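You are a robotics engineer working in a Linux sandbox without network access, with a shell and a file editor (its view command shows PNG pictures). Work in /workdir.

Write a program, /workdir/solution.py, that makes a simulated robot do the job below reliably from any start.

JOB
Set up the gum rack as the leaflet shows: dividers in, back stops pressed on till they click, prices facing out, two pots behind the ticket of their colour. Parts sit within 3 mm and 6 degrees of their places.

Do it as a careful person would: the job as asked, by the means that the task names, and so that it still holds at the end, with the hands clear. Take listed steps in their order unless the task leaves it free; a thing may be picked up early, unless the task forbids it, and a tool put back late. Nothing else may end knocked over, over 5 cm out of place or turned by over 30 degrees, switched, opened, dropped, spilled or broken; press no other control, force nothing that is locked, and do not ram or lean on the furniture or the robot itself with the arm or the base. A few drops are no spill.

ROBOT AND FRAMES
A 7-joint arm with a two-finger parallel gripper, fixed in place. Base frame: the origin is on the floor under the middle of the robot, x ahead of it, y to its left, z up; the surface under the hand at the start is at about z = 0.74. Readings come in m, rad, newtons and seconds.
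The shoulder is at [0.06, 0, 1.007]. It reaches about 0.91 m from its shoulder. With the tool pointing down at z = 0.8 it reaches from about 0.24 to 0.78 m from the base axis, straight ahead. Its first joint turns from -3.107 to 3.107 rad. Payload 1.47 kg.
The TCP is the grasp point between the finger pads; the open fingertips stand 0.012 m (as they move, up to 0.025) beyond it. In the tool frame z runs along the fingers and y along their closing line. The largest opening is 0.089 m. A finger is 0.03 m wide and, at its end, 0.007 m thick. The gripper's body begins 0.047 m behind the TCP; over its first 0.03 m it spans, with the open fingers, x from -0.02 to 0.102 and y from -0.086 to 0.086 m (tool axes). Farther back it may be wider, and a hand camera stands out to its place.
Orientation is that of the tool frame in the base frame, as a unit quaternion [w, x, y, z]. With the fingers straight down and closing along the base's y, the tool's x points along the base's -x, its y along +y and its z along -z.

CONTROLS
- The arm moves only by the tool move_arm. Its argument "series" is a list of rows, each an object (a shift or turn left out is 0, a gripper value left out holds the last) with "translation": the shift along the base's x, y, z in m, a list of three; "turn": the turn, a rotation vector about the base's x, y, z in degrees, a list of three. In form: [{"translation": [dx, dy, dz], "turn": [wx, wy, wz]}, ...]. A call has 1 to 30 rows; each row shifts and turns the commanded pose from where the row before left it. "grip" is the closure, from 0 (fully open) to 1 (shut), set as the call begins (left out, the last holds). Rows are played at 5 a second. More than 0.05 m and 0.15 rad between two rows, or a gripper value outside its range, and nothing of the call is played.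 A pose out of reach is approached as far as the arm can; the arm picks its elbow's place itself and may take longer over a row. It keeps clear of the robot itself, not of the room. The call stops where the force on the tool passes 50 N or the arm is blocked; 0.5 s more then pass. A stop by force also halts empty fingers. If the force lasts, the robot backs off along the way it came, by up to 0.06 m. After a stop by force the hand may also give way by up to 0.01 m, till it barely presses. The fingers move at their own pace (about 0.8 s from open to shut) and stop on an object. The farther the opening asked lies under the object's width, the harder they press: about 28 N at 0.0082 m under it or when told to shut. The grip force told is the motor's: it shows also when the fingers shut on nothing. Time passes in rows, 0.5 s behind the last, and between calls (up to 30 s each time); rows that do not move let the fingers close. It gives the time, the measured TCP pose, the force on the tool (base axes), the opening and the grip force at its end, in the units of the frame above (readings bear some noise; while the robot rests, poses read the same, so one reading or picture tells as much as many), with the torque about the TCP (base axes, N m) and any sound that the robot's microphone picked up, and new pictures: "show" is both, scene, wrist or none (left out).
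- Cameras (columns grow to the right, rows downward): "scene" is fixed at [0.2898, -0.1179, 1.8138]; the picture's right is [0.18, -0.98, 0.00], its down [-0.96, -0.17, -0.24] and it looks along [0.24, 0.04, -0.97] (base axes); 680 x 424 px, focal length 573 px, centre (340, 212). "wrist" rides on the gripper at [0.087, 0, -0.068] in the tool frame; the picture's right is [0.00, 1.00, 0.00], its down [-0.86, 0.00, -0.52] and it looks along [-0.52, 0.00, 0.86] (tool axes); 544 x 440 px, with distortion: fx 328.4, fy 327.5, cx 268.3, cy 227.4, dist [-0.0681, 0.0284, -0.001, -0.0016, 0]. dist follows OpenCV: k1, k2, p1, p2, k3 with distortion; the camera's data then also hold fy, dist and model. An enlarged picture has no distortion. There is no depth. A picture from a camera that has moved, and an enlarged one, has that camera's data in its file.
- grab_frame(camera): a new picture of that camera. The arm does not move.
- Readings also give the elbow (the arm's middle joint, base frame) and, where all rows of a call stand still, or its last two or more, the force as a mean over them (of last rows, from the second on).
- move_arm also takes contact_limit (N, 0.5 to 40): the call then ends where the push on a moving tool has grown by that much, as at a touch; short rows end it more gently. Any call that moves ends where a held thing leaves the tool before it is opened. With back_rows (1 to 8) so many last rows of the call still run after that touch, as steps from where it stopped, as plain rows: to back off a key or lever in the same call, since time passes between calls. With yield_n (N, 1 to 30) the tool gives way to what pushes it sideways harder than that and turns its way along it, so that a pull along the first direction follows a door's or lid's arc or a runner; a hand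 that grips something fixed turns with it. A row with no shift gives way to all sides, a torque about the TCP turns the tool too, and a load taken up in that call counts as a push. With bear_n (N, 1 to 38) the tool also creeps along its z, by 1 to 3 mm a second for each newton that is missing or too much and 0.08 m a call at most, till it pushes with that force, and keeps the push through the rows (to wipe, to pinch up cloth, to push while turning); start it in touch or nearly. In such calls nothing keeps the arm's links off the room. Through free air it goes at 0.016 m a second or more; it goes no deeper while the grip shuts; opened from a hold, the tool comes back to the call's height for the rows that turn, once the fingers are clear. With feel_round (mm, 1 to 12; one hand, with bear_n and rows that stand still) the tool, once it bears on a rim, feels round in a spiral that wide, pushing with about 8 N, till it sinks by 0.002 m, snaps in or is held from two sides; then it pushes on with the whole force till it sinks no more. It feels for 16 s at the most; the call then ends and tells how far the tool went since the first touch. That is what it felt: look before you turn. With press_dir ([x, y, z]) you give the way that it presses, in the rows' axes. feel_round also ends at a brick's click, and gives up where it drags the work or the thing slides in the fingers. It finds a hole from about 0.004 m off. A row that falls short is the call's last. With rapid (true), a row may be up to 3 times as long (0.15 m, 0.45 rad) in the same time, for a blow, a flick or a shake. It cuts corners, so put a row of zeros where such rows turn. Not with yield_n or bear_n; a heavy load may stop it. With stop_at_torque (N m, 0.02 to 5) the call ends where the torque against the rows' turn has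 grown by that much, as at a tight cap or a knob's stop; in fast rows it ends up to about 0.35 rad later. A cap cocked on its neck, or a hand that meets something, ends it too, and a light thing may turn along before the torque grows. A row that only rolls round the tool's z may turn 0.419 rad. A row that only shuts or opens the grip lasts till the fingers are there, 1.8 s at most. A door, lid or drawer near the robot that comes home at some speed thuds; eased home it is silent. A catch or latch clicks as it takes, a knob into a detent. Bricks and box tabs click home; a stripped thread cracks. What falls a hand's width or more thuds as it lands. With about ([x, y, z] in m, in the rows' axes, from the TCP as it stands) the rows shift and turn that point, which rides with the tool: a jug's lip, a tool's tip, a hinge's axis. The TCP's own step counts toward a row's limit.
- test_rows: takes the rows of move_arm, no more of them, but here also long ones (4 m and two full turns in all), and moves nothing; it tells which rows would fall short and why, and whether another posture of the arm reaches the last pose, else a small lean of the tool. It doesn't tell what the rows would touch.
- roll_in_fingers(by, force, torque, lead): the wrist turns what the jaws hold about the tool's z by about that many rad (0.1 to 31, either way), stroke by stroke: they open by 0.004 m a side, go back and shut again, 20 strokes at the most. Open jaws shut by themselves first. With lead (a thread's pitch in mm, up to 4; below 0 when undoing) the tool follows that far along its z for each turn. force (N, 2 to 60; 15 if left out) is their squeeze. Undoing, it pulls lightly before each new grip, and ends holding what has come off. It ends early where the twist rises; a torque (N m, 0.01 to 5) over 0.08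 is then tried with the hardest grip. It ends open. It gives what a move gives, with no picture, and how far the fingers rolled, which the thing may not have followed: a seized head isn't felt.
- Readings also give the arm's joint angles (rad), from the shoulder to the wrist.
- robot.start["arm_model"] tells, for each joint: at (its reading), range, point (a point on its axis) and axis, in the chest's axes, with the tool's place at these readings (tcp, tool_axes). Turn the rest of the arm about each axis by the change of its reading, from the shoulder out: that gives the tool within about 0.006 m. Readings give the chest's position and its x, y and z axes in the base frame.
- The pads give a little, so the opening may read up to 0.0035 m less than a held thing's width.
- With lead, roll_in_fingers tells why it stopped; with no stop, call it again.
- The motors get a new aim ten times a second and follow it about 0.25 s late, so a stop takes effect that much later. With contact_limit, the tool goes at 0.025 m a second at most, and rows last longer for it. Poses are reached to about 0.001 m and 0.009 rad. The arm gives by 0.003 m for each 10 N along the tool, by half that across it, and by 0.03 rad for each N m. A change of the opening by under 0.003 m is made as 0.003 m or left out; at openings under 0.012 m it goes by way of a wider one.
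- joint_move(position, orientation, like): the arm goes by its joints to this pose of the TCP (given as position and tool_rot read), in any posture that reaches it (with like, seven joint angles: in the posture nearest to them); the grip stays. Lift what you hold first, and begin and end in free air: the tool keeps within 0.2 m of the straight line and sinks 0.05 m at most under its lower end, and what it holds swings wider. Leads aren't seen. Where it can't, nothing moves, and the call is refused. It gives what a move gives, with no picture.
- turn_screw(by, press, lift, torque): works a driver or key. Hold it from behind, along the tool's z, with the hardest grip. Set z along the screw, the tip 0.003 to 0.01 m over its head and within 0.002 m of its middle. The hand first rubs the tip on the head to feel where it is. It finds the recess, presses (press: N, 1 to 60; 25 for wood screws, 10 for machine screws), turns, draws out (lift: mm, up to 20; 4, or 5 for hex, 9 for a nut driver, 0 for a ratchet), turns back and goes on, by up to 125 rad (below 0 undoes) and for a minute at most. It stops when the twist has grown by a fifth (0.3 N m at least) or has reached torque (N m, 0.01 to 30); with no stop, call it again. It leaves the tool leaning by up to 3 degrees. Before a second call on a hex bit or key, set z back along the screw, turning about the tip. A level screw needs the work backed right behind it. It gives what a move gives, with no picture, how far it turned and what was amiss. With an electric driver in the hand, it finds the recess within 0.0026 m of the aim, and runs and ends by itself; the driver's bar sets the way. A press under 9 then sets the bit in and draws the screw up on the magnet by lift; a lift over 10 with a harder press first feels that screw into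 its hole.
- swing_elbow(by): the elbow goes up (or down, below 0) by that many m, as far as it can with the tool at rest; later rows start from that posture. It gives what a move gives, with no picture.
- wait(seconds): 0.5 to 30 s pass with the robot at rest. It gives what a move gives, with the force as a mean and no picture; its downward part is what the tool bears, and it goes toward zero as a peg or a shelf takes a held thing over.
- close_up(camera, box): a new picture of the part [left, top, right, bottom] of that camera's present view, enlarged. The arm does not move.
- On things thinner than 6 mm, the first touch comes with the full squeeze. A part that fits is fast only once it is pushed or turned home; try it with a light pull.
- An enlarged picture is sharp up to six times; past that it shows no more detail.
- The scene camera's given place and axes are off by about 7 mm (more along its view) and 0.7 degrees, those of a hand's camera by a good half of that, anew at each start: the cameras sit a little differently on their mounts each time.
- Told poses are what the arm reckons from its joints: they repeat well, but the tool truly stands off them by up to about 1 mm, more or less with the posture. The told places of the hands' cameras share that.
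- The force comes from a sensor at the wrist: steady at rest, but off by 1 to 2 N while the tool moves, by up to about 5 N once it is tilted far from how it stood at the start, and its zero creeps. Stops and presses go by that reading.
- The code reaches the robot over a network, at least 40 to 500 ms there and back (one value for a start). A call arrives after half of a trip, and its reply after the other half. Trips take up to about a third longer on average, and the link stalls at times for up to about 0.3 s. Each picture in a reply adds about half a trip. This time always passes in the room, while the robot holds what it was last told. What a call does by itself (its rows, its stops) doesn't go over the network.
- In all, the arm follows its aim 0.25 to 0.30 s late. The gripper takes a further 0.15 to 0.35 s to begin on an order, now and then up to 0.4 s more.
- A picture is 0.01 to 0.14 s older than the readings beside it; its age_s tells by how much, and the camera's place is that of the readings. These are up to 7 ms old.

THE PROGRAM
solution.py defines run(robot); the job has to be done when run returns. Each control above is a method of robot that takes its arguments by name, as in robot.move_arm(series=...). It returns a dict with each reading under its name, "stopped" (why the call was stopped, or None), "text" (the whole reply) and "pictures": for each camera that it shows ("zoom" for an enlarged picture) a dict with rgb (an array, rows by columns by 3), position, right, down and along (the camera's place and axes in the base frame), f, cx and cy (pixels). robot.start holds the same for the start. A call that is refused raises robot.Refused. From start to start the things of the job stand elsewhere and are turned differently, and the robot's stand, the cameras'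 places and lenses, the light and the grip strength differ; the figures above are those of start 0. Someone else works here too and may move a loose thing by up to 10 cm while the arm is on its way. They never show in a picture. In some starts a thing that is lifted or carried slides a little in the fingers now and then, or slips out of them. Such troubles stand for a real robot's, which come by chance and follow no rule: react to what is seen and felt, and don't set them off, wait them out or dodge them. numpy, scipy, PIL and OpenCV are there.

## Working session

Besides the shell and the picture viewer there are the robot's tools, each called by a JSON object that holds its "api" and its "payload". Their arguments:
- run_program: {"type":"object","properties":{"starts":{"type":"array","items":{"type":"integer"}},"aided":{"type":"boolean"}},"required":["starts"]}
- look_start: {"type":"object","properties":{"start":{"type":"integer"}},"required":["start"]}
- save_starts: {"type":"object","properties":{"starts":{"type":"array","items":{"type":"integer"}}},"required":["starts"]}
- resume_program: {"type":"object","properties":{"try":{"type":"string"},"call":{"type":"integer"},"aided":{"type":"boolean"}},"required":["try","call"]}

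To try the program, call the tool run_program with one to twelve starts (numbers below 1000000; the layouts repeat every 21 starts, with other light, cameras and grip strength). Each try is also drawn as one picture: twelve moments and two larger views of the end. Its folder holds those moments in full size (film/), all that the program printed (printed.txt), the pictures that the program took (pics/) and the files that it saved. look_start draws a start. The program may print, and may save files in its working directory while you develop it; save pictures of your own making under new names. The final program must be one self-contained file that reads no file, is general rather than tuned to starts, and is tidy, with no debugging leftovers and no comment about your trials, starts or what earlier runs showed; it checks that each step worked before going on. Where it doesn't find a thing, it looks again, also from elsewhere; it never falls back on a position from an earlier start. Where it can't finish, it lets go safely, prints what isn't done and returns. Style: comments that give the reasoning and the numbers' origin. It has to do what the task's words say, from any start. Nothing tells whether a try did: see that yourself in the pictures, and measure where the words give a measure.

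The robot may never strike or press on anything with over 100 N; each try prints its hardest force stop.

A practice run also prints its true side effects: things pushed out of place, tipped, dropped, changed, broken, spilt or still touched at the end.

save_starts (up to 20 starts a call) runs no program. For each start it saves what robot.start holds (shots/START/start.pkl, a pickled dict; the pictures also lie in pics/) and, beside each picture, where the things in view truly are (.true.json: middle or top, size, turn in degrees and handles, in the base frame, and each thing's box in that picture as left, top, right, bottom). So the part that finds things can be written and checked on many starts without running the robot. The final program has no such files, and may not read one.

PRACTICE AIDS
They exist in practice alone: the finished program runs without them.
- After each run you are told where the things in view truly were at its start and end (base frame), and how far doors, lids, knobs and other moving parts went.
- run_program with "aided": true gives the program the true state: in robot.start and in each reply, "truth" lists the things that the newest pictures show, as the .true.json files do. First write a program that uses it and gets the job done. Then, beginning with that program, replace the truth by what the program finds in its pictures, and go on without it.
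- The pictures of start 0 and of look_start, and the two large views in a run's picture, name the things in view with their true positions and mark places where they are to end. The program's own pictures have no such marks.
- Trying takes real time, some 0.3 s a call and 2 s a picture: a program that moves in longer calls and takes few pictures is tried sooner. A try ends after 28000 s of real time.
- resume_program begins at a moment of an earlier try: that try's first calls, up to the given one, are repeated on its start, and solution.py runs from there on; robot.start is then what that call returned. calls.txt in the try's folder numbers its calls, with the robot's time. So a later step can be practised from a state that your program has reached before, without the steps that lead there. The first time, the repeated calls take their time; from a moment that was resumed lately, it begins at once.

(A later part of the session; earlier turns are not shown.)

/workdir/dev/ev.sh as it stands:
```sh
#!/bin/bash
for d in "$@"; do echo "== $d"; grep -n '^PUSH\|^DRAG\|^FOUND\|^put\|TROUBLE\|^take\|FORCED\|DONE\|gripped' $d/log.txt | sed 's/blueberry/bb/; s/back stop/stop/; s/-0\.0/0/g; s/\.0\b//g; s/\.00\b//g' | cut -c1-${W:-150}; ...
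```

```bash
cd /workdir && grep -n 'SHOT' runs/020_start88/log.txt | head -12 | cut -c1-200; grep -n 'SHOT' runs/020_start89/log.txt | cut -c1-200 | head -30; grep -n "50 N\|passed" runs/020_start89/log.txt | cut -c1-250; sed -n 215,240p dev/p1_shapes.py; sed -n 255,291p dev/p1_shapes.py
```

```text
389:  SHOT drag 1 []
477:  SHOT rest 2 [('mint price ticket', [0.429, -0.153, 0.759], -82.0, 123)]
480:  SHOT dropped 3 [('mint price ticket', [0.426, -0.154, 0.755], -82.0, 125)]
482:  SHOT stood 4 [('mint price ticket', [0.429, -0.154, 0.757], -82.0, 129)]
562:  SHOT rest 5 [('mint price ticket', [0.359, -0.187, 0.742], 8.0, 90)]
654:  SHOT rest 6 [('mint price ticket', [0.428, -0.154, 0.758], 98.0, 57)]
657:  SHOT dropped 7 [('mint price ticket', [0.424, -0.155, 0.754], 98.0, 55)]
659:  SHOT stood 8 [('mint price ticket', [0.426, -0.155, 0.755], 98.0, 53)]
731:  SHOT rest 9 [('mint price ticket', [0.358, -0.195, 0.742], -172.0, 90)]
823:  SHOT rest 10 [('mint price ticket', [0.429, -0.153, 0.759], -82.0, 123)]
826:  SHOT dropped 11 [('mint price ticket', [0.425, -0.154, 0.755], -82.0, 124)]
828:  SHOT stood 12 [('mint price ticket', [0.428, -0.154, 0.756], -82.0, 127)]
405:  SHOT rest 1 [('mint price ticket', [0.382, -0.138, 0.764], 60.0, 0)]
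719:  SHOT rest 2 [('peach price ticket', [0.513, 0.236, 0.757], 3.0, 57)]
722:  SHOT dropped 3 [('peach price ticket', [0.514, 0.236, 0.755], 2.0, 54)]
724:  SHOT stood 4 [('peach price ticket', [0.514, 0.239, 0.756], 2.0, 51)]
780:  SHOT push 5 [('peach price ticket', [0.514, 0.247, 0.764], 2.0, 10)]
1034:  SHOT rest 6 [('blueberry price ticket', [0.515, 0.007, 0.758], 0.0, 57)]
1037:  SHOT dropped 7 [('blueberry price ticket', [0.515, 0.011, 0.755], -1.0, 55)]
1039:  SHOT stood 8 [('blueberry price ticket', [0.515, 0.007, 0.756], -1.0, 50)]
1133:  SHOT rest 9 [('blueberry price ticket', [0.452, 0.044, 0.742], 89.0, 90)]
1210:  SHOT rest 10 [('blueberry price ticket', [0.458, 0.007, 0.759], -1.0, 57)]
1213:  SHOT dropped 11 [('blueberry price ticket', [0.458, 0.012, 0.755], -1.0, 55)]
1215:  SHOT stood 12 [('blueberry price ticket', [0.459, 0.011, 0.755], -1.0, 54)]
1290:  SHOT rest 13 [('blueberry price ticket', [0.456, 0.093, 0.742], -90.0, 90)]
1383:  SHOT rest 14 [('blueberry price ticket', [0.456, 0.007, 0.759], 180.0, 123)]
1386:  SHOT dropped 15 [('blueberry price ticket', [0.455, 0.01, 0.756], 179.0, 126)]
1388:  SHOT stood 16 [('blueberry price ticket', [0.456, 0.004, 0.758], 179.0, 133)]
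1465:  SHOT rest 17 [('blueberry price ticket', [0.454, 0.091, 0.742], 89.0, 90)]
1548:  SHOT rest 18 [('blueberry price ticket', [0.458, 0.008, 0.758], -1.0, 57)]
1551:  SHOT dropped 19 [('blueberry price ticket', [0.46, 0.012, 0.755], -1.0, 55)]
1553:  SHOT stood 20 [('blueberry price ticket', [0.46, 0.004, 0.758], -1.0, 45)]
1702:  SHOT rest 21 [('blueberry price ticket', [0.466, 0.093, 0.742], -91.0, 90)]
1780:  SHOT rest 22 [('blueberry price ticket', [0.459, 0.007, 0.759], 179.0, 123)]
1783:  SHOT dropped 23 [('blueberry price ticket', [0.46, 0.01, 0.756], 179.0, 126)]
1785:  SHOT stood 24 [('blueberry price ticket', [0.46, 0.005, 0.758], 179.0, 132)]
1858:  SHOT rest 25 [('blueberry price ticket', [0.457, 0.092, 0.742], 90.0, 90)]
1940:  SHOT rest 26 [('blueberry price ticket', [0.458, 0.008, 0.758], 0.0, 57)]
1943:  SHOT dropped 27 [('blueberry price ticket', [0.458, 0.011, 0.755], -1.0, 54)]
1945:  SHOT stood 28 [('blueberry price ticket', [0.458, 0.006, 0.757], -1.0, 48)]
2042:  SHOT rest 29 [('blueberry price ticket', [0.5, 0.082, 0.742], 88.0, 90)]
2130:  SHOT rest 30 [('blueberry price ticket', [0.471, 0.007, 0.759], 0.0, 57)]
618:      t 312.10 [574.50 220.40 765.30] w 8.70 F [1.00 0.80 1.50] j [0.69 0.60 -0.30 1.87 0.26 0.71 1.77] stopped in row 1: the force on the tool passed its limit at 50 N (the readings are from after the stop); the commanded pose is now the measure
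620:      t 313.40 [573.70 220.70 765.30] w 57.60 F [-0.10 0.50 -0.10] j [0.69 0.60 -0.30 1.87 0.26 0.71 1.77]  {'stops so far': '1, the hardest at 50 N'}
621:      t 315.00 [573.20 220.00 810.20] w 57.60 F [0.10 0.50 -0.20] j [0.71 0.51 -0.33 1.86 0.22 0.80 1.79]  {'stops so far': '1, the hardest at 50 N'}
622:      t 316.20 [572.60 220.40 869.10] w 57.60 F [0.20 0.40 -0.10] j [0.72 0.41 -0.36 1.82 0.17 0.93 1.82]  {'stops so far': '1, the hardest at 50 N'}
623:      t 317.60 [572.60 220.30 869.10] w 88.30 F [0.10 0.30 -0.10] j [0.72 0.41 -0.36 1.82 0.17 0.93 1.82]  {'stops so far': '1, the hardest at 50 N'}
625:      t 319.20 [566.70 180.90 989.30] w 88.30 F [-0.60 0.30 -0.20] j [0.65 0.23 -0.35 1.71 0.08 1.22 1.44]  {'stops so far': '1, the hardest at 50 N'}
626:      t 320.40 [566.60 180.80 989.20] w 88.30 F [-0.10 0.60 -0.10] j [0.35 0.21 -0.01 1.71 0.00 1.22 1.49]  {'stops so far': '1, the hardest at 50 N'}
628:      t 323.50 [644.70 216.00 939.70] w 88.30 F [0.20 0.30 -0.20] j [0.23 0.56 0.17 1.35 -0.10 1.24 0.06]  {'stops so far': '1, the hardest at 50 N'}
629:      t 327.60 [619.20 219.20 940.00] w 88.30 F [0.10 0.30 0.00] j [-0.03 0.52 0.53 1.49 -0.27 1.21 -1.92]  {'stops so far': '1, the hardest at 50 N'}
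630:      t 328.70 [619.30 219.00 940.00] w 88.30 F [-0.10 0.40 -0.20] j [0.13 0.48 0.32 1.49 -0.15 1.19 -1.98]  {'out of reach, approached as far as the arm can': 'row 1', 'stops so far': '1, the hardest at 50 N'}
631:      t 329.80 [619.20 219.10 940.20] w 88.30 F [-0.10 0.40 -0.10] j [0.38 0.46 -0.01 1.50 0.01 1.18 -2.08]  {'stops so far': '1, the hardest at 50 N'}
632:      t 336.60 [628.10 195.50 940.20] w 88.30 F [-0.20 0.20 -0.10] j [0.84 0.56 -0.68 1.49 0.36 1.22 1.86]  {'stops so far': '1, the hardest at 50 N'}
633:      t 337.30 [628.00 195.40 940.10] w 88.30 F [0.00 0.30 0.00] j [0.84 0.56 -0.68 1.49 0.36 1.22 1.86]  {'stops so far': '1, the hardest at 50 N'}
634:      t 338.40 [627.70 195.00 939.70] w 88.30 F [0.00 0.10 0.00] j [0.72 0.51 -0.51 1.49 0.26 1.20 1.92]  {'out of reach, approached as far as the arm can': 'row 1', 'stops so far': '1, the hardest at 50 N'}
635:      t 339.70 [627.90 195.10 939.90] w 88.30 F [0.20 0.30 -0.50] j [0.34 0.47 -0.01 1.49 0.00 1.19 2.07]  {'stops so far': '1, the hardest at 50 N'}
687:      t 349.40 [525.30 182.90 1099.40] w 88.30 F [0.10 0.40 0.00] j [0.48 -0.35 -0.10 2.25 -0.06 0.65 0.04]  {'stops so far': '1, the hardest at 50 N'}
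689:      t 358.50 [525.00 297.50 972.80] w 88.30 F [0.10 0.20 -0.30] j [0.57 0.27 -0.01 1.68 0.01 1.19 0.00]  {'stops so far': '1, the hardest at 50 N'}
698:      t 360.10 [524.90 297.50 972.70] w 57.60 F [0.10 0.10 0.00] j [0.57 0.27 -0.01 1.68 0.01 1.19 0.00]  {'stops so far': '1, the hardest at 50 N'}
699:      t 364.10 [631.80 215.80 868.90] w 57.60 F [-0.10 0.50 -0.10] j [0.61 0.59 -0.32 1.53 0.21 1.05 1.77]  {'stops so far': '1, the hardest at 50 N'}
700:      t 367.50 [632.40 216.10 807.60] w 57.60 F [-0.40 0.30 -0.10] j [0.60 0.68 -0.30 1.58 0.23 0.92 1.75]  {'stops so far': '1, the hardest at 50 N'}
704:      t 368.60 [631.70 215.60 807.80] w 57.60 F [-0.20 0.50 0.00] j [0.60 0.68 -0.30 1.59 0.23 0.92 1.75]  {'stops so far': '1, the hardest at 50 N'}
705:      t 372.40 [631.80 215.20 763.40] w 57.60 F [0.00 0.30 0.00] j [0.61 0.75 -0.30 1.61 0.28 0.82 1.71]  {'stops so far': '1, the hardest at 50 N'}
706:      t 373.40 [631.70 215.00 762.30] w 57.60 F [-0.10 0.30 0.00] j [0.61 0.76 -0.30 1.60 0.28 0.83 1.72]  {'stops so far': '1, the hardest at 50 N'}
708:      t 375.30 [631.60 215.50 763.60] w 48.10 F [0.20 0.20 2.20] j [0.61 0.76 -0.30 1.60 0.28 0.83 1.72]  {'stops so far': '1, the hardest at 50 N'}
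710:      t 376.90 [631.70 215.60 783.10] w 48.10 F [-0.20 0.20 -0.40] j [0.62 0.72 -0.32 1.60 0.27 0.87 1.73]  {'stops so far': '1, the hardest at 50 N'}
713:      t 381.70 [514.50 223.60 876.70] w 48.10 F [-0.30 0.20 -0.30] j [0.24 0.19 0.03 2.17 0.80 0.82 -0.35]  {'stops so far': '1, the hardest at 50 N'}
714:      t 385.60 [514.80 223.40 797.00] w 48.10 F [0.00 0.30 -0.20] j [0.23 0.36 0.07 2.18 0.93 0.68 -0.52]  {'stops so far': '1, the hardest at 50 N'}
715:      t 388.00 [515.00 223.30 785.40] w 48.10 F [0.10 0.20 0.30] j [0.23 0.39 0.07 2.17 0.95 0.66 -0.55]  {'stops so far': '1, the hardest at 50 N'}
716:      t 389.20 [514.70 223.70 780.90] w 48.10 F [-0.20 0.00 0.00] j [0.23 0.40 0.08 2.17 0.96 0.65 -0.56]  {'stops so far': '1, the hardest at 50 N'}
717:      t 391.20 [514.70 223.80 775.20] w 48.10 F [-0.30 -0.20 0.80] j [0.23 0.41 0.08 2.17 0.97 0.64 -0.57] stopped in row 7: the force on the tool changed by as much as was asked; the commanded pose now lies on the row's line, as far along as the
720:      t 392.50 [514.90 223.80 775.60] w 58.00 F [0.30 0.60 1.30] j [0.23 0.41 0.08 2.17 0.97 0.64 -0.57]  {'stops so far': '1, the hardest at 50 N'}
721:      t 393.50 [514.50 223.60 777.80] w 58.00 F [-0.10 0.10 -0.10] j [0.23 0.41 0.08 2.17 0.96 0.65 -0.56]  {'stops so far': '1, the hardest at 50 N'}
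723:      t 395.70 [514.10 234.60 778.50] w 58.00 F [-0.40 0.20 0.50] j [0.24 0.41 0.09 2.16 0.97 0.63 -0.55] stopped in row 8: the force on the tool changed by as much as was asked; the commanded pose now lies on the row's line, as far along as the 
725:      t 396.60 [514.20 234.40 778.40] w 58.00 F [-0.20 0.10 0.20] j [0.24 0.41 0.09 2.16 0.97 0.63 -0.55]  {'stops so far': '1, the hardest at 50 N'}
726:      t 398.10 [515.50 209.50 815.90] w 58.00 F [-0.20 0.10 0.00] j [0.21 0.31 0.05 2.19 0.89 0.72 -0.50]  {'stops so far': '1, the hardest at 50 N'}
727:      t 399.30 [514.60 210.20 874.90] w 58.00 F [0.00 0.20 0.00] j [0.21 0.18 0.03 2.18 0.79 0.83 -0.37]  {'stops so far': '1, the hardest at 50 N'}
728:      t 400.50 [514.70 210.20 874.90] w 88.70 F [-0.20 0.30 -0.30] j [0.21 0.18 0.03 2.18 0.79 0.83 -0.37]  {'stops so far': '1, the hardest at 50 N'}
729:      t 403.10 [547.30 242.90 990.00] w 88.70 F [0.00 0.20 -0.10] j [0.41 0.24 0.06 1.67 -0.01 1.23 -0.23]  {'stops so far': '1, the hardest at 50 N'}
731:      t 404.40 [525.50 246.90 938.70] w 88.70 F [-0.10 0.30 -0.10] j [0.44 0.21 0.05 1.86 -0.01 1.07 0.01]  {'stops so far': '1, the hardest at 50 N'}
732:      t 408.40 [502.00 247.10 938.40] w 88.70 F [0.10 0.20 0.20] j [0.28 0.15 0.24 1.94 -0.04 1.05 -2.04]  {'stops so far': '1, the hardest at 50 N'}
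733:      t 409.40 [502.00 247.10 938.60] w 88.70 F [0.00 0.40 0.00] j [0.43 0.15 0.08 1.94 -0.01 1.05 -2.06]  {'stops so far': '1, the hardest at 50 N'}
734:      t 416.20 [514.10 226.00 938.30] w 88.70 F [-0.20 0.20 -0.20] j [0.72 0.15 -0.27 1.95 0.05 1.04 2.04]  {'stops so far': '1, the hardest at 50 N'}
735:      t 416.90 [514.10 226.00 938.30] w 88.70 F [-0.30 0.30 -0.20] j [0.72 0.15 -0.27 1.95 0.05 1.04 2.04]  {'stops so far': '1, the hardest at 50 N'}
736:      t 418.10 [514.00 226.50 937.90] w 88.70 F [-0.40 0.40 -0.10] j [0.54 0.15 -0.08 1.95 0.01 1.04 2.06]  {'stops so far': '1, the hardest at 50 N'}
774:      t 423.30 [514.00 226.40 937.80] w 24.90 F [-0.40 0.40 0.00] j [0.54 0.15 -0.08 1.95 0.01 1.04 2.06]  {'stops so far': '1, the hardest at 50 N'}
775:      t 424.50 [515.70 194.30 869.40] w 24.90 F [-0.10 0.20 0.10] j [0.41 0.20 -0.01 2.08 0.00 0.85 1.93]  {'stops so far': '1, the hardest at 50 N'}
776:      t 429.10 [516.30 194.30 776.90] w 24.90 F [-0.40 0.40 0.10] j [0.42 0.39 -0.01 2.14 0.01 0.62 1.94]  {'stops so far': '1, the hardest at 50 N'}
777:      t 431.70 [516.60 194.60 765.10] w 24.90 F [-0.30 0.40 0.40] j [0.42 0.41 -0.01 2.14 0.01 0.59 1.93] stopped in row 11: the force on the tool changed by as much as was asked; the commanded pose now lies on the row's line, as far along as the
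778:      t 432.70 [516.50 194.10 766.80] w 24.90 F [-0.20 0.40 -0.20] j [0.41 0.41 -0.01 2.14 0.01 0.59 1.93]  {'stops so far': '1, the hardest at 50 N'}
779:      t 436.70 [514.60 224.90 766.80] w 24.90 F [-0.10 0.30 0.00] j [0.47 0.44 -0.01 2.10 0.00 0.61 2.00]  {'stops so far': '1, the hardest at 50 N'}
781:      t 438.20 [514.80 219.60 767.10] w 24.90 F [-0.20 0.50 -0.10] j [0.46 0.43 -0.01 2.10 0.00 0.61 1.99]  {'stops so far': '1, the hardest at 50 N'}
782:      t 439.80 [514.90 219.60 777.10] w 24.90 F [-0.20 0.20 -0.10] j [0.46 0.41 -0.01 2.10 0.00 0.63 1.99]  {'stops so far': '1, the hardest at 50 N'}
783:      t 441.20 [514.60 219.80 869.90] w 24.90 F [-0.30 0.20 -0.10] j [0.46 0.23 -0.01 2.05 0.00 0.86 1.99]  {'stops so far': '1, the hardest at 50 N'}
784:      t 442.90 [514.70 219.80 869.70] w 88.70 F [-0.40 0.40 -0.10] j [0.46 0.23 -0.01 2.05 0.00 0.86 1.99]  {'stops so far': '1, the hardest at 50 N'}
785:      t 444.50 [534.10 213.20 989.10] w 88.70 F [-0.20 0.50 -0.20] j [0.41 0.15 0.02 1.79 0.00 1.20 1.49]  {'stops so far': '1, the hardest at 50 N'}
787:      t 447.90 [525.80 260.40 938.30] w 88.70 F [-0.10 0.20 -0.10] j [0.35 0.24 0.18 1.83 -0.05 1.08 0.04]  {'stops so far': '1, the hardest at 50 N'}
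788:      t 451.80 [498.50 258.30 939.50] w 88.70 F [-0.30 0.40 0.00] j [0.17 0.17 0.38 1.93 -0.07 1.06 -2.02]  {'stops so far': '1, the hardest at 50 N'}
789:      t 453.00 [498.40 258.50 939.50] w 88.70 F [-0.10 0.40 -0.10] j [0.48 0.15 0.05 1.93 -0.01 1.05 -2.06]  {'stops so far': '1, the hardest at 50 N'}
790:      t 459.70 [513.40 237.50 939.90] w 88.70 F [0.00 0.50 -0.20] j [0.76 0.17 -0.29 1.93 0.06 1.05 2.03]  {'stops so far': '1, the hardest at 50 N'}
791:      t 460.50 [513.50 237.50 939.80] w 88.70 F [0.10 0.60 0.10] j [0.76 0.17 -0.29 1.93 0.06 1.05 2.03]  {'stops so far': '1, the hardest at 50 N'}
792:      t 461.60 [513.50 237.50 939.60] w 88.70 F [-0.20 0.20 0.00] j [0.49 0.16 -0.01 1.93 0.00 1.05 2.07]  {'stops so far': '1, the hardest at 50 N'}
836:      t 467.20 [513.40 237.50 939.50] w 17.70 F [-0.10 0.30 -0.20] j [0.49 0.16 -0.01 1.93 0.01 1.05 2.06]  {'stops so far': '1, the hardest at 50 N'}
837:      t 470.60 [514.80 259.60 872.00] w 17.70 F [-0.20 0.50 0.00] j [0.44 0.35 0.15 1.86 -0.24 1.04 0.68]  {'stops so far': '1, the hardest at 50 N'}
838:      t 472.80 [514.80 260.00 838.40] w 17.70 F [0.00 0.60 0.20] j [0.44 0.40 0.15 1.89 -0.26 0.97 0.70]  {'stops so far': '1, the hardest at 50 N'}
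842:      t 473.90 [514.80 260.00 838.50] w 17.70 F [-0.20 0.60 0.10] j [0.44 0.40 0.15 1.89 -0.25 0.97 0.68]  {'stops so far': '1, the hardest at 50 N'}
843:      t 476.50 [514.30 251.60 794.30] w 17.70 F [-0.10 0.60 -0.10] j [0.44 0.47 0.13 1.93 -0.28 0.86 0.71]  {'stops so far': '1, the hardest at 50 N'}
845:      t 477.90 [514.30 251.60 794.20] w 4.00 F [-0.30 0.60 0.00] j [0.44 0.47 0.13 1.93 -0.28 0.86 0.71]  {'stops so far': '1, the hardest at 50 N'}
847:      t 479.40 [514.10 251.30 814.60] w 4.00 F [-0.10 0.50 -0.10] j [0.43 0.43 0.14 1.93 -0.27 0.90 0.70]  {'stops so far': '1, the hardest at 50 N'}
850:      t 483.40 [531.00 -191.90 900.50] w 4.00 F [-0.10 0.60 -0.20] j [-0.17 0.20 -0.23 2.00 0.05 0.94 -0.41]  {'stops so far': '1, the hardest at 50 N'}
856:      t 487.80 [531.10 -191.50 822.70] w 4.00 F [-0.40 0.40 0.10] j [-0.18 0.33 -0.21 2.06 0.10 0.76 -0.45]  {'stops so far': '1, the hardest at 50 N'}
863:      t 489.20 [531.10 -191.50 823.10] w 4.00 F [-0.10 0.60 -0.10] j [-0.18 0.33 -0.21 2.08 0.10 0.74 -0.45]  {'stops so far': '1, the hardest at 50 N'}
865:      t 490.20 [531.10 -191.50 822.90] w 4.00 F [-0.20 0.40 0.00] j [-0.19 0.33 -0.21 2.07 0.11 0.75 -0.45]  {'stops so far': '1, the hardest at 50 N'}
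867:      t 492.10 [531.10 -191.50 817.00] w 4.00 F [-0.10 0.50 0.10] j [-0.19 0.34 -0.21 2.07 0.11 0.74 -0.45]  {'stops so far': '1, the hardest at 50 N'}
< truncated lines 116-564 >
...rdest at 50 N'}
2480:      t 1691.30 [458.00 18.10 797.50] w 48.10 F [-0.80 0.30 -0.80] j [-0.11 0.24 0.41 2.34 -0.80 0.96 0.91]  {'stops so far': '1, the hardest at 50 N'}
2481:      t 1693.70 [457.90 18.10 786.50] w 48.10 F [-0.70 0.50 -0.60] j [-0.10 0.27 0.40 2.34 -0.83 0.95 0.94]  {'stops so far': '1, the hardest at 50 N'}
2482:      t 1694.90 [458.10 17.80 781.10] w 48.10 F [-1.00 0.40 -0.80] j [-0.10 0.28 0.39 2.34 -0.84 0.94 0.95]  {'stops so far': '1, the hardest at 50 N'}
2483:      t 1696.60 [458.40 18.60 776.60] w 48.10 F [-0.80 0.80 -0.70] j [-0.10 0.30 0.39 2.33 -0.85 0.94 0.96] stopped in row 6: the force on the tool changed by as much as was asked; the commanded pose now lies on the row's line, as far along as t
2486:      t 1697.90 [458.40 18.50 776.80] w 58.00 F [-0.90 0.00 -0.10] j [-0.10 0.30 0.39 2.33 -0.85 0.94 0.96]  {'stops so far': '1, the hardest at 50 N'}
2487:      t 1698.90 [458.20 18.40 779.00] w 58.00 F [-1.00 0.10 -0.70] j [-0.10 0.29 0.39 2.34 -0.85 0.94 0.95]  {'stops so far': '1, the hardest at 50 N'}
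2489:      t 1700.90 [458.30 9.90 780.00] w 58.00 F [-0.90 0.60 0.30] j [-0.11 0.28 0.38 2.35 -0.85 0.92 0.94] stopped in row 7: the force on the tool changed by as much as was asked; the commanded pose now lies on the row's line, as far along as the
2491:      t 1701.70 [458.30 10.10 779.90] w 58.00 F [-1.00 0.30 -0.30] j [-0.11 0.28 0.38 2.35 -0.85 0.92 0.94]  {'stops so far': '1, the hardest at 50 N'}
2492:      t 1703.30 [457.70 33.90 817.40] w 58.00 F [-0.80 0.30 -0.50] j [-0.09 0.20 0.43 2.33 -0.74 1.01 0.88]  {'stops so far': '1, the hardest at 50 N'}
2493:      t 1704.50 [458.20 33.80 874.90] w 58.00 F [-0.90 0.30 -0.70] j [-0.09 0.06 0.44 2.30 -0.63 1.11 0.75]  {'stops so far': '1, the hardest at 50 N'}
2494:      t 1705.70 [458.20 33.90 874.80] w 88.70 F [-0.80 0.40 -0.70] j [-0.09 0.06 0.44 2.30 -0.63 1.11 0.75]  {'stops so far': '1, the hardest at 50 N'}
2495:      t 1708.30 [496.50 9.50 989.20] w 88.70 F [-0.90 0.20 -0.60] j [-0.24 -0.13 0.25 2.11 0.04 1.15 0.45]  {'stops so far': '1, the hardest at 50 N'}
2496:      t 1709.40 [496.50 9.60 989.10] w 88.70 F [-0.70 0.40 -0.80] j [-0.09 -0.12 0.11 2.11 0.02 1.15 0.47]  {'stops so far': '1, the hardest at 50 N'}
2498:      t 1711.10 [474.40 13.90 939.10] w 88.70 F [-0.90 0.30 -0.70] j [0.04 -0.15 -0.01 2.29 0.00 1.00 -0.00]  {'stops so far': '1, the hardest at 50 N'}
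2499:      t 1715.00 [452.30 24.00 939.10] w 88.70 F [-0.70 0.20 -0.80] j [0.23 -0.23 -0.16 2.36 -0.04 1.00 -2.03]  {'stops so far': '1, the hardest at 50 N'}
2500:      t 1721.80 [455.40 -0.30 939.10] w 88.70 F [-0.70 0.40 -0.80] j [-0.22 -0.22 0.21 2.35 0.05 1.00 2.02]  {'stops so far': '1, the hardest at 50 N'}
2501:      t 1722.60 [455.40 -0.40 939.10] w 88.70 F [-0.70 0.50 -1.00] j [-0.22 -0.22 0.21 2.35 0.05 1.00 2.01]  {'stops so far': '1, the hardest at 50 N'}
2502:      t 1723.70 [455.50 -0.50 939.10] w 88.70 F [-0.80 0.50 -0.80] j [-0.02 -0.21 0.01 2.35 0.00 1.00 2.05]  {'stops so far': '1, the hardest at 50 N'}
2549:      t 1729.80 [455.50 -0.40 939.20] w 24.30 F [-1.00 0.50 -0.80] j [-0.02 -0.21 0.02 2.35 0.00 1.00 2.05]  {'stops so far': '1, the hardest at 50 N'}
2550:      t 1731.30 [459.50 59.40 869.00] w 24.30 F [-0.60 0.50 -0.80] j [0.08 -0.07 0.07 2.43 0.00 0.78 1.73]  {'stops so far': '1, the hardest at 50 N'}
2551:      t 1735.90 [459.60 58.90 776.20] w 24.30 F [-0.80 0.40 -0.60] j [0.08 0.16 0.07 2.49 -0.01 0.50 1.74]  {'stops so far': '1, the hardest at 50 N'}
2552:      t 1738.50 [459.80 58.90 765.30] w 24.30 F [-1.00 0.20 0.00] j [0.08 0.19 0.06 2.49 -0.03 0.46 1.74] stopped in row 10: the force on the tool changed by as much as was asked; the commanded pose now lies on the row's line, as far along as th
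2553:      t 1739.50 [459.80 59.20 767.20] w 24.30 F [-0.70 0.40 -0.80] j [0.08 0.18 0.06 2.50 -0.03 0.46 1.74]  {'stops so far': '1, the hardest at 50 N'}
2554:      t 1744.50 [459.80 16.90 767.50] w 24.30 F [-0.70 0.50 -0.60] j [0.02 0.17 0.02 2.50 -0.02 0.46 1.65]  {'stops so far': '1, the hardest at 50 N'}
2556:      t 1745.90 [459.40 22.40 767.30] w 24.30 F [-0.90 0.30 -0.70] j [0.03 0.17 0.02 2.50 -0.03 0.46 1.66]  {'stops so far': '1, the hardest at 50 N'}
2557:      t 1747.50 [459.40 22.50 777.20] w 24.30 F [-0.70 0.20 -0.90] j [0.03 0.14 0.02 2.50 -0.02 0.49 1.66]  {'stops so far': '1, the hardest at 50 N'}
2558:      t 1748.90 [459.00 22.20 869.70] w 24.30 F [-0.60 0.40 -0.90] j [0.03 -0.09 0.02 2.44 0.00 0.79 1.64]  {'stops so far': '1, the hardest at 50 N'}
2559:      t 1750.50 [459.10 22.30 869.60] w 88.70 F [-0.70 0.40 -0.90] j [0.03 -0.08 0.02 2.44 0.00 0.79 1.64]  {'stops so far': '1, the hardest at 50 N'}
2560:      t 1752.10 [459.20 -49.10 989.20] w 88.70 F [-0.60 0.50 -0.80] j [-0.05 -0.24 -0.07 2.23 -0.02 1.15 1.48]  {'stops so far': '1, the hardest at 50 N'}
2562:      t 1755.50 [476.20 6.10 937.90] w 88.70 F [-0.60 0.50 -0.60] j [0.14 -0.14 -0.12 2.29 -0.02 1.00 0.02]  {'stops so far': '1, the hardest at 50 N'}
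2563:      t 1759.60 [452.50 19.30 940.50] w 88.70 F [-0.80 0.50 -0.70] j [0.32 -0.23 -0.26 2.36 -0.07 1.01 -2.00]  {'stops so far': '1, the hardest at 50 N'}
2564:      t 1760.70 [452.50 19.30 940.60] w 88.70 F [-0.50 0.30 -0.80] j [0.07 -0.23 -0.02 2.36 -0.01 1.01 -2.05]  {'stops so far': '1, the hardest at 50 N'}
2565:      t 1767.40 [455.30 -7.50 940.90] w 88.70 F [-0.80 0.30 -0.80] j [-0.36 -0.23 0.33 2.35 0.09 1.01 2.00]  {'stops so far': '1, the hardest at 50 N'}
2566:      t 1768.20 [455.20 -7.40 940.70] w 88.70 F [-0.70 0.40 -0.80] j [-0.36 -0.23 0.32 2.35 0.09 1.01 2.00]  {'stops so far': '1, the hardest at 50 N'}
2567:      t 1769.40 [455.30 -7.40 940.90] w 88.70 F [-0.90 0.30 -0.80] j [-0.03 -0.22 0.01 2.35 0.01 1.01 2.06]  {'stops so far': '1, the hardest at 50 N'}
2605:      t 1774.70 [455.30 -7.30 941.10] w 17.70 F [-0.90 0.30 -0.70] j [-0.04 -0.22 0.02 2.35 0.01 1.01 2.06]  {'stops so far': '1, the hardest at 50 N'}
2606:      t 1778.90 [460.40 -19.20 871.20] w 17.70 F [-0.70 0.20 -0.60] j [0.16 -0.07 -0.29 2.42 0.23 0.83 -0.28]  {'stops so far': '1, the hardest at 50 N'}
2607:      t 1781.10 [461.10 -20.10 838.10] w 17.70 F [-0.70 0.30 -0.60] j [0.16 0.01 -0.29 2.45 0.29 0.73 -0.33]  {'stops so far': '1, the hardest at 50 N'}
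2611:      t 1782.20 [460.70 -18.40 838.40] w 17.70 F [-0.70 0.40 -0.70] j [0.16 0.00 -0.28 2.45 0.29 0.73 -0.34]  {'stops so far': '1, the hardest at 50 N'}
2612:      t 1785.00 [460.10 -10.50 792.60] w 17.70 F [-0.80 0.40 -0.60] j [0.17 0.12 -0.26 2.47 0.40 0.61 -0.41]  {'stops so far': '1, the hardest at 50 N'}
2613:      t 1786.00 [461.10 -9.90 794.40] w 17.70 F [-0.50 0.30 -0.70] j [0.18 0.12 -0.26 2.48 0.38 0.60 -0.38]  {'stops so far': '1, the hardest at 50 N'}
2615:      t 1787.30 [461.10 -9.90 794.30] w 4.00 F [-0.70 0.00 -0.70] j [0.18 0.12 -0.26 2.48 0.38 0.60 -0.38]  {'stops so far': '1, the hardest at 50 N'}
2617:      t 1788.90 [461.20 -10.90 814.70] w 4.00 F [-0.50 0.20 -1.10] j [0.18 0.06 -0.27 2.47 0.32 0.66 -0.34]  {'stops so far': '1, the hardest at 50 N'}
2620:      t 1791.70 [594.60 -191.60 899.80] w 4.00 F [-0.70 0.20 -0.80] j [0.01 0.41 -0.41 1.73 0.18 1.03 -0.45]  {'stops so far': '1, the hardest at 50 N'}
2626:      t 1796.10 [594.60 -190.30 824.40] w 4.00 F [-0.60 0.30 -0.80] j [-0.02 0.52 -0.37 1.81 0.24 0.86 -0.50]  {'stops so far': '1, the hardest at 50 N'}
2633:      t 1797.50 [593.40 -192.40 824.60] w 4.00 F [-0.90 0.50 -0.70] j [-0.02 0.52 -0.37 1.80 0.24 0.86 -0.49]  {'stops so far': '1, the hardest at 50 N'}
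2635:      t 1798.50 [594.00 -191.40 824.40] w 4.00 F [-0.70 0.50 -0.90] j [-0.02 0.52 -0.37 1.80 0.24 0.86 -0.49]  {'stops so far': '1, the hardest at 50 N'}
2637:      t 1800.50 [593.90 -191.60 817.10] w 4.00 F [-0.60 0.40 -0.90] j [-0.02 0.53 -0.37 1.81 0.24 0.85 -0.49]  {'stops so far': '1, the hardest at 50 N'}
2638:      t 1801.70 [594.20 -191.50 810.20] w 4.00 F [-0.80 0.00 -0.70] j [-0.02 0.55 -0.36 1.81 0.25 0.83 -0.49]  {'stops so far': '1, the hardest at 50 N'}
2639:      t 1803.60 [594.20 -191.70 806.10] w 4.00 F [-0.90 0.20 -0.20] j [-0.02 0.55 -0.36 1.81 0.25 0.82 -0.50] stopped in row 7: the force on the tool changed by as much as was asked; the commanded pose now lies on the row's line, as far along as
2641:      t 1804.80 [594.20 -191.60 806.10] w 18.10 F [-0.70 0.60 -0.80] j [-0.02 0.55 -0.36 1.81 0.25 0.82 -0.50]  {'stops so far': '1, the hardest at 50 N'}
2642:      t 1806.40 [594.30 -190.90 850.60] w 18.10 F [-0.80 0.40 -0.90] j [-0.01 0.48 -0.38 1.78 0.21 0.92 -0.47]  {'stops so far': '1, the hardest at 50 N'}
2643:      t 1807.40 [594.40 -190.70 869.70] w 18.10 F [-0.70 0.40 -0.80] j [-0.01 0.45 -0.39 1.76 0.19 0.97 -0.46]  {'stops so far': '1, the hardest at 50 N'}
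2644:      t 1809.20 [594.30 -190.90 869.50] w 88.70 F [-0.90 0.40 -0.80] j [-0.01 0.45 -0.39 1.76 0.19 0.97 -0.46]  {'stops so far': '1, the hardest at 50 N'}
2645:      t 1812.00 [596.80 -202.00 949.50] w 88.70 F [-0.70 0.30 -0.90] j [0.14 0.42 -0.61 1.62 0.26 1.18 0.86]  {'stops so far': '1, the hardest at 50 N'}
2646:      t 1813.30 [596.30 -202.10 949.80] w 88.70 F [-0.90 0.50 -1.10] j [-0.06 0.38 -0.36 1.62 0.14 1.16 0.94]  {'out of reach, approached as far as the arm can': 'row 1', 'stops so far': '1, the hardest at 50 N'}
2647:      t 1814.50 [596.60 -202.30 950.20] w 88.70 F [-0.70 0.30 -1.00] j [-0.36 0.36 0.00 1.62 0.00 1.16 1.03]  {'stops so far': '1, the hardest at 50 N'}
2650:      t 1819.70 [594.20 -181.00 949.90] w 88.70 F [-0.90 0.30 -1.10] j [-0.62 0.34 0.35 1.67 -0.13 1.15 -1.73]  {'stops so far': '1, the hardest at 50 N'}
2651:      t 1820.90 [594.20 -181.20 950.30] w 88.70 F [-1.10 0.60 -0.90] j [-0.33 0.33 -0.00 1.67 -0.00 1.14 -1.81]  {'stops so far': '1, the hardest at 50 N'}
2660:      t 1826.40 [470.40 -200.70 950.40] w 88.70 F [-0.70 0.80 -0.90] j [-0.22 -0.03 -0.24 2.12 -0.00 1.04 1.03]  {'stops so far': '1, the hardest at 50 N'}
2661:      t 1827.40 [470.60 -200.70 950.30] w 88.70 F [-0.70 0.70 -0.90] j [-0.22 -0.03 -0.24 2.12 -0.00 1.04 1.03]  {'stops so far': '1, the hardest at 50 N'}
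2664:      t 1832.60 [470.00 -179.90 950.70] w 88.70 F [-0.70 0.50 -1.00] j [-0.15 -0.05 -0.26 2.15 -0.02 1.05 -1.80]  {'stops so far': '1, the hardest at 50 N'}
2665:      t 1833.70 [470.10 -179.80 950.70] w 88.70 F [-0.90 0.50 -1.00] j [-0.15 -0.05 -0.26 2.15 -0.02 1.05 -1.80]  {'stops so far': '1, the hardest at 50 N'}
2674:      t 1839.00 [533.10 -203.00 951.30] w 88.70 F [-0.70 0.90 -0.90] j [-0.10 0.17 -0.33 1.89 0.06 1.09 0.98]  {'stops so far': '1, the hardest at 50 N'}
2675:      t 1840.20 [533.40 -203.00 952.00] w 88.70 F [-1.00 0.80 -0.90] j [-0.37 0.16 -0.04 1.89 0.01 1.09 1.02]  {'stops so far': '1, the hardest at 50 N'}
2678:      t 1845.30 [532.70 -182.00 949.20] w 88.70 F [-0.70 0.50 -1.10] j [-0.49 0.14 0.13 1.93 -0.02 1.07 -1.80]  {'stops so far': '1, the hardest at 50 N'}
2687:      t 1850.60 [596.40 -203.00 948.80] w 88.70 F [-0.90 0.50 -1.10] j [-0.28 0.36 -0.09 1.63 0.04 1.15 1.00]  {'stops so far': '1, the hardest at 50 N'}
2690:      t 1855.80 [593.80 -182.40 951.50] w 88.70 F [-0.80 0.70 -1.00] j [-0.55 0.34 0.26 1.67 -0.09 1.15 -1.75]  {'stops so far': '1, the hardest at 50 N'}
2691:      t 1856.90 [594.30 -181.90 952.00] w 88.70 F [-0.60 0.70 -1.10] j [-0.38 0.33 0.06 1.67 -0.02 1.15 -1.80]  {'stops so far': '1, the hardest at 50 N'}
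            near = np.flatnonzero(((self.lows < high) & (self.highs > low)).all(axis=1))
            if len(near):
                points = self.points[((self.points > low) & (self.points < high)).all(axis=1)]
                room = min(room, gap([piece], apply(inv(frame), points)),
                           gap([self.pieces[i] for i in near], corners))
        return room


# Every shape has its origin in the middle of its underside. The deck's front is towards -y.
LANES = (-62, 0, 62)
NOTCHES = (-93, -31, 31, 93)
FLOOR, STUD_TOP, RAIL_TOP = 10, 18, 24.1
SEAT = 11.3                 # the height at which parts come to rest on the deck, by touch
DECK = ([block((-103.9, 103.9), (-96.45, 96.45), (0, FLOOR), DARK),
         block((-103.9, 103.9), (-96.45, -72.7), (FLOOR, RAIL_TOP), DARK),
         block((-103.9, 103.9), (77.6, 96.45), (FLOOR, RAIL_TOP), DARK)]
        + [block((x - 3.95, x + 3.95), (46.6, 64.45), (FLOOR, STUD_TOP), WHITE) for x in LANES]
        + [rim(x, 23.7, -90.1, -84.95, RAIL_TOP) for x in LANES]
        + [rim(x, 2.6, *ys, RAIL_TOP, closed=False)
           for x in NOTCHES for ys in ((-72.7, -81.3), (77.6, 86.25))])

# Flat parts lie along x, and the fingers close on them along y.
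DIVIDER = [solid([(side * x, y, z) for side in (-1, 1) for y in (-1.7, 1.7)
                  for x, z in [(82.65, 0.3)] + [(71.15 + 11.5 * np.cos(a), 32.2 + 11.5 * np.sin(a))
                                                for a in np.linspace(0, np.pi / 2, 5)]],
                 WHITE, 0.3)]

# The wooden stands in which dividers and tickets come, and their slots (12 mm deep).
DIVIDER_STAND = [block((-92.2, 92.2), (-67.2, 67.2), (0, 22.4), WOOD, 0.5)]
DIVIDER_SLOTS = [flat(0, y * MM, 10 * MM) for y in (-51, -17, 17, 51)]
TICKET_STAND = [block((-35, 35), (-70, 70), (0, 22.3), WOOD, 0.5)]
TICKET_SLOTS = [flat(0, y * MM, 10 * MM) for y in (-48, 0, 48)]

# The leaflet: an A3 card that leans back by 30 degrees, origin in the middle of its foot.
# All under and behind it counts as solid.
LEAFLET_LEAN = 30 * DEG
LEAFLET = [solid([(x, y, z) for x in (-210, 210)
                  for y, z in ((0, 0), (150, 260), (300, 260), (300, 0))], WHITE)]


def finger_reach(opening):
    """How far the tips stand beyond the TCP: the linkage swings them along an arc."""
    return 24.2 * MM - 2.6 * (opening - 18 * MM) ** 2


def finger_shape(opening):
    """Fingers, their thicker roots and the knuckles, in the tool frame, a little too large."""
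    gap, tip = opening / 2 / MM, finger_reach(opening) / MM
    return [block((-depth, depth), (side * inner, side * outer), (tip - back, tip - front), DARK)
            for side in (-1, 1)
            for depth, inner, outer, front, back in ((16, gap, gap + 6.5, 0, 45),
                                                     (14, gap, gap + 12, 16, 45),
                                                     (21, gap - 3, gap + 22, 35, 75))]


# The tip and the outer edge of each shut finger, on the side that faces the camera.
SHUT_FINGERS = [drawn([(15, side * y, z) for y, z in path], (1, 0, 0))
                for side in (-1, 1) for path in (((1.5, 23.4), (5.6, 23.4)), ((6, 22.4), (6, 9)))]
# The gripper's body, its camera and the arm's last link, as the robot's description bounds them.
HAND_BODY = [block((-25, 25), (-86, 86), (-77, -47), DARK),
             block((0, 105), (-35, 35), (-125, -47), DARK),
             solid([(50 * np.cos(a), 50 * np.sin(a), z)
                    for a in np.arange(0, 360, 30) * DEG for z in (-77, -300)], DARK)]
```

```bash
cd /workdir && W=140 bash dev/ev.sh runs/020_start90 runs/020_start91
```

```text
== runs/020_start90
299:take mint ticket <583.8 299.2 749.9|1.3 -0.9 -83.3> grip <0 0 49.7|0 180 0> 4 0 lean 1.43
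311:  gripped 4.10
315:FORCED DROP ticket 0.28 <616.9 218.4 893.6|-119.5 -134.2 -0.2>
317:TROUBLE SLIP mint ticket <635.6 174.8 843.7|0 0.2 -83.4> 
365:FOUND mint ticket <629.2 184.8 794.1|36.2 42.6 -78.7>
368:take mint ticket <629.2 184.8 794.1|36.2 42.6 -78.7> grip <-2.4 0 49.5|0 170 0> 4 0 lean 41.19
382:  gripped 4.10
385:put deck <704.9 13.5 751.7|0 0 165.1> lean 9.95
427:DONE mint ticket [0.25 06 -0.61 7.89 0.03 -1.95]
497:take peach ticket <629.3 303.4 750.3|-1.1 0.8 -83.5> grip <0 0 49.7|0 180 0> 4 0 lean 1.25
510:  gripped 4.10
514:FORCED DROP ticket 0.24 <633.3 237.6 894.4|-119.5 -134.3 0.4>
516:TROUBLE SLIP peach ticket <636.1 189.9 845.2|-0.3 0.2 -83.4> 
563:FOUND peach ticket <628.2 276.6 769.2|-10.9 154.5 -81.9>
568:DRAG peach ticket <631.4 257 787.3|179.4 14.5 0> [78.25 -16.63 0]
622:FOUND peach ticket <630.2 276.3 768.7|-9.8 156.6 -83>
627:DRAG peach ticket <632.4 256.6 790.7|169.6 60.3 0> [78.25 -16.63 0]
690:FOUND peach ticket <630.5 276.4 768.3|-9.7 156.1 -84>
695:DRAG peach ticket <632.7 256.5 790.3|177 -32.6 0> [78.25 -16.63 0]
752:FOUND peach ticket <631 276.4 768.2|-10.5 158.8 -81.8>
757:DRAG peach ticket <632.7 257 792.7|148.2 102.2 0> [78.25 -16.63 0]
812:FOUND peach ticket <631.4 276.4 768.1|-8.9 156.8 -85.6>
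818:DRAG peach ticket <621.8 257.4 792|177.5 -9.1 23.4> [109.63 48.81 0]
871:FOUND peach ticket <637.7 272.1 764.3|-33.5 107.5 -107.5>
887:take peach ticket <637.7 272.1 764.3|-33.5 107.5 -107.5> grip <0 -21.2 24|0 -127.3 -127.3> 48 0 lean 0
898:  gripped 48
901:put deck <664.8 68.1 746.4|-10.5 -79.5 146.4> lean 32.99
963:FOUND peach ticket <669.6 83.8 742.3|-16.2 -119 119>
968:take peach ticket <669.6 83.8 742.3|-16.2 -119 119> grip <0 -21.5 24|-69.3 69.3 69.3> 46 0 lean 0
979:  gripped 46.10
982:put None <427.1 89.1 784.4|-43.9 163.9 -36.3> lean 64.82
1039:FOUND peach ticket <417 107.2 742.3|-29.6 110.4 -110.4>
1055:take peach ticket <417 107.2 742.3|-29.6 110.4 -110.4> grip <0 -21.2 24|0 -127.3 -127.3> 48 0 lean 0
1067:  gripped 48
1070:put deck <664.4 67.6 746.2|-10.5 -79.5 146.4> lean 33.01
1072:TROUBLE SLIP peach ticket <664.3 67.4 845.7|-10.1 -79.3 146.5> thud
1147:FOUND peach ticket <754.7 -0.4 742.3|-64.3 76.6 -76.6>
1152:DRAG peach ticket <767.5 -7.4 771.2|-175.2 -22.5 -23.1> [-12.54 -119.34 0]
1235:FOUND peach ticket <742.5 -119.9 742.3|-64.3 76.5 -76.5>
1251:take peach ticket <742.5 -119.9 742.3|-64.3 76.5 -76.5> grip <0 -21.2 24|0 -127.3 -127.3> 48 0 lean 0
1263:  gripped 48
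1266:put deck <665.1 68 746.4|-10.5 -79.5 146.5> lean 32.99
1337:FOUND peach ticket <668.9 83.9 742.3|-12.8 -120.9 120.9>
1342:take peach ticket <668.9 83.9 742.3|-12.8 -120.9 120.9> grip <0 -21.5 24|-69.3 69.3 69.3> 46 0 lean 0
1353:  gripped 46.10
1356:put None <417.5 167.1 784.4|0 175.7 -39> lean 65.05
1416:FOUND peach ticket <417.6 187.5 742.3|-0.1 -127.2 127.2>
1433:take peach ticket <417.6 187.5 742.3|-0.1 -127.2 127.2> grip <0 -21.2 24|0 -127.3 -127.3> 48 0 lean 0
1444:  gripped 48
1447:put deck <664.6 67.9 746.5|-10.5 -79.5 146.5> lean 33.01
1507:FOUND peach ticket <669.8 83 742.3|-15.5 -119.4 119.4>
1512:take peach ticket <669.8 83 742.3|-15.5 -119.4 119.4> grip <0 -21.5 24|-69.3 69.3 69.3> 46 0 lean 0
1523:  gripped 46.10
1526:put None <434.7 67.1 784.4|-150.3 -40.3 8.9> lean 64.70
1592:FOUND peach ticket <445.1 48.8 742.3|-87.7 -23.7 23.7>
1616:take peach ticket <445.1 48.8 742.3|-87.7 -23.7 23.7> grip <0 -21.2 24|-90 0 0> 48 0 lean 0
1627:  gripped 48
1630:put deck <664.9 68.1 746.3|-10.5 -79.5 146.4> lean 33
1632:TROUBLE SLIP peach ticket <514.2 58.1 846.6|-71.1 -46.9 55.2> thudthud, thud
1694:FOUND peach ticket <488.6 22.6 742.3|22.4 115.2 115.2>
1718:take peach ticket <488.6 22.6 742.3|22.4 115.2 115.2> grip <0 21.2 24|0 -127.3 127.3> 48 0 lean 0
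1730:  gripped 48
1733:put deck <664.8 67.8 746.2|56.7 -7.5 -13.6> lean 32.99
1735:TROUBLE SLIP peach ticket <643.7 65.1 845.8|58.8 -23.9 -40.2> thudthud, thud
1781:FOUND peach ticket <607.9 74.4 751.4|80 63.7 105.6>
1806:take peach ticket <607.9 74.4 751.4|80 63.7 105.6> grip <12.1 22.3 24|89.9 3.9 3.9> 48 0 lean 34.61
1813:TROUBLE the peach ticket is not where it was
1864:FOUND peach ticket <677.2 52.3 742.3|58 84.5 84.5>
1888:take peach ticket <677.2 52.3 742.3|58 84.5 84.5> grip <12.1 22.3 24|89.9 3.9 3.9> 48 0 lean 5
1899:  gripped 48
1902:put ticket stand <591.2 374.3 745.8|56.8 5.4 10> lean 33.32
1985:FOUND peach ticket <593.8 370.7 740.3|49.7 4.6 9.9>
1990:DRAG peach ticket <587.1 357.7 787.3|170.4 -40.4 22.4> [-117.38 24.95 0]
2054:FOUND peach ticket <592.2 376 740.7|57.6 5.4 9.6>
2059:DRAG peach ticket <596 356 785.1|179.9 5.7 0> [-120 0 0]
== runs/020_start91
392:take mint ticket <559.4 238.1 749.7|-2 1.6 -79.4> grip <0 0 49.7|180 0 0> 4 0 lean 2.36
405:  gripped 4
409:FORCED DROP ticket 0.07 <550.6 211.4 894.8|137.4 -116.3 0>
411:TROUBLE SLIP mint ticket <533.1 166.4 844|0 0.1 -80.5> 
458:FOUND mint ticket <547.6 194.4 763.5|-73.6 62.1 -62.1>
482:take mint ticket <547.6 194.4 763.5|-73.6 62.1 -62.1> grip <12.1 -22.3 24|-89.9 3.9 -3.9> 48 0 lean 5
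493:  gripped 48
496:put deck <373.4 -202.9 745.7|-56.1 12.3 -23.1> lean 33.39
626:FOUND mint ticket <367 -219.7 742|-88.5 19.3 -19.3>
632:take mint ticket <367 -219.7 742|-88.5 19.3 -19.3> grip <0 -21.5 24|-69.3 69.3 69.3> 46 0 lean 0
643:  gripped 46
646:put None <358.8 -249.9 784.1|-82.3 -142.5 31.6> lean 65.03
738:FOUND mint ticket <378.9 -236.8 742|-52.1 -91.1 91.1>
762:take mint ticket <378.9 -236.8 742|-52.1 -91.1 91.1> grip <0 -21.2 24|-90 0 0> 48 0 lean 0
773:  gripped 48
776:put deck <385.9 -208.6 745.6|-56.1 12.3 -23> lean 33.02
857:FOUND mint ticket <377.1 -223.6 742|-88.4 19.6 -19.6>
863:take mint ticket <377.1 -223.6 742|-88.4 19.6 -19.6> grip <0 -21.5 24|-69.3 69.3 69.3> 46 0 lean 0
875:  gripped 46
878:put None <373.1 -256 784.1|-82.3 -142.5 31.6> lean 64.97
954:FOUND mint ticket <394.2 -243.7 742|-52.2 -90.9 90.9>
977:take mint ticket <394.2 -243.7 742|-52.2 -90.9 90.9> grip <0 -21.2 24|-90 0 0> 48 0 lean 0
989:  gripped 48
992:put deck <410.8 -220.6 745.6|-56.1 12.4 -23> lean 33
1062:FOUND mint ticket <409.1 -229.6 739.4|-56.3 12.4 -22.7>
1065:PUSH mint ticket <398.6 -252.3 763.1|151.7 96.9 0> [17.79 38.43 0]
1118:FOUND mint ticket <421.8 -199.1 739.7|-13.8 2.2 -25.3>
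1121:take mint ticket <421.8 -199.1 739.7|-13.8 2.2 -25.3> grip <0 0 55.7|180 0 0> 4 0 lean 13.88
1133:  gripped 4
1136:put deck <405.9 -172 750.9|0 -0.1 -25.1> lean 0.01
1171:DONE mint ticket [0.96 03 -0.52 6.44 1.32 -0.32]
1267:take peach ticket <608.9 246.9 749.3|1.1 -1 -79.5> grip <0 0 49.7|180 0 0> 4 0 lean 1.39
1281:  gripped 4
1285:FORCED DROP ticket 0.04 <602 231.2 894.4|138 -115.2 0>
1287:TROUBLE SLIP peach ticket <586.8 184.9 844|-0.2 0.1 -79.7> thud
1333:FOUND peach ticket <548.2 208.7 764|64.4 76.4 76.4>
1350:take peach ticket <548.2 208.7 764|64.4 76.4 76.4> grip <0 21.2 24|0 -127.3 127.3> 48 0 lean 0
1361:  gripped 48
1364:put ticket stand <534.3 302.6 745.7|56.9 5.1 9.3> lean 32.99
1430:FOUND peach ticket <536 299.5 740.3|53.9 4.8 9.1>
1435:DRAG peach ticket <528.5 299.1 774.4|139.6 -80.1 37.4> [-80.30 89.18 0]
1487:FOUND peach ticket <535.7 300.3 740.5|54.7 5 9.3>
1492:DRAG peach ticket <520.4 291.7 778.1|161.3 -42.7 43.2> [-40 69.28 0]
1562:FOUND peach ticket <535.4 303 740.2|55.9 5.6 9>
1567:DRAG peach ticket <539.1 283.4 785.9|178.3 24.4 0> [-80.30 89.18 0]
1650:FOUND peach ticket <535 305.4 741|54.8 5 9.3>
1655:DRAG peach ticket <527.6 288.8 783.9|175.3 -21.8 23.1> [-80.30 89.18 0]
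1736:FOUND peach ticket <534.9 306.3 740.3|55.6 4.8 9.2>
1741:DRAG peach ticket <522.6 313 770.3|129.5 -73.4 53.7> [-40 69.28 0]
1818:FOUND peach ticket <534.3 306.8 739.9|55.9 5.1 9.4>
1823:DRAG peach ticket <529.8 295.1 783|160.5 -64.9 21.1> [-40 69.28 0]
1890:FOUND peach ticket <534.2 307.8 740.7|56.5 4.8 9.3>
1895:DRAG peach ticket <537.6 288.1 789.9|165.6 70.4 0> [-80.30 89.18 0]
1966:FOUND peach ticket <534.1 307.9 740.8|56.9 5 9.6>
1971:DRAG peach ticket <537.6 288 789.7|174.3 -45 0> [-40 69.28 0]
2028:FOUND peach ticket <513.5 353.5 742|89.7 8.3 8.3>
2056:take peach ticket <513.5 353.5 742|89.7 8.3 8.3> grip <0 21.2 24|0 -127.3 127.3> 48 0 lean 0
2068:  gripped 48
2071:put ticket stand <534.7 301.8 745.5|56.8 5.2 9.6> lean 32.99
2141:FOUND peach ticket <535.6 297.9 739.4|53.5 5.2 9.5>
2146:DRAG peach ticket <523.8 305.4 766.9|128.9 -74.2 53.4> [-37.08 114.13 0]
2205:FOUND peach ticket <535.6 296.7 740.6|53.7 5.2 9.5>
2210:DRAG peach ticket <520.4 288.4 778.8|161.2 -43.1 43.2> [-80.30 89.18 0]
2262:FOUND peach ticket <535 297.4 741.2|54 5.5 9.3>
2267:DRAG peach ticket <538.6 278.3 788.2|180 0.2 0> [-40 69.28 0]
2318:FOUND peach ticket <534.6 299.1 740.9|55.3 5.5 9.7>
2323:DRAG peach ticket <527.5 282.5 783.4|175.1 -22.6 23.1> [-80.30 89.18 0]
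2380:FOUND peach ticket <534.2 299.7 741.4|56.2 6 9.6>
2385:DRAG peach ticket <538.1 280.1 788.9|173.7 47.1 0> [-80.30 89.18 0]
2435:FOUND peach ticket <533.9 300.4 741.3|56.8 5.7 9.7>
2440:DRAG peach ticket <529.8 288.5 783.9|160.1 -65.7 21.1> [-80.30 89.18 0]
2493:FOUND peach ticket <533.5 301.5 740.9|57.6 5.5 9.9>
2498:DRAG peach ticket <537.3 281.6 790.3|155.5 90.7 0> [-80.30 89.18 0]
2559:FOUND peach ticket <533.4 303.4 740.3|55.6 5.1 9.7>
2562:PUSH peach ticket <528.9 328 764|115.1 138.4 0> [6.67 -35.91 0]
2567:TROUBLE the hand met something on its way down
2637:FOUND peach ticket <533.2 303.5 740.4|55.7 5.5 9.9>
2640:PUSH peach ticket <528.4 328 764|138.9 -114.5 0> [6.95 -35.84 0]
```

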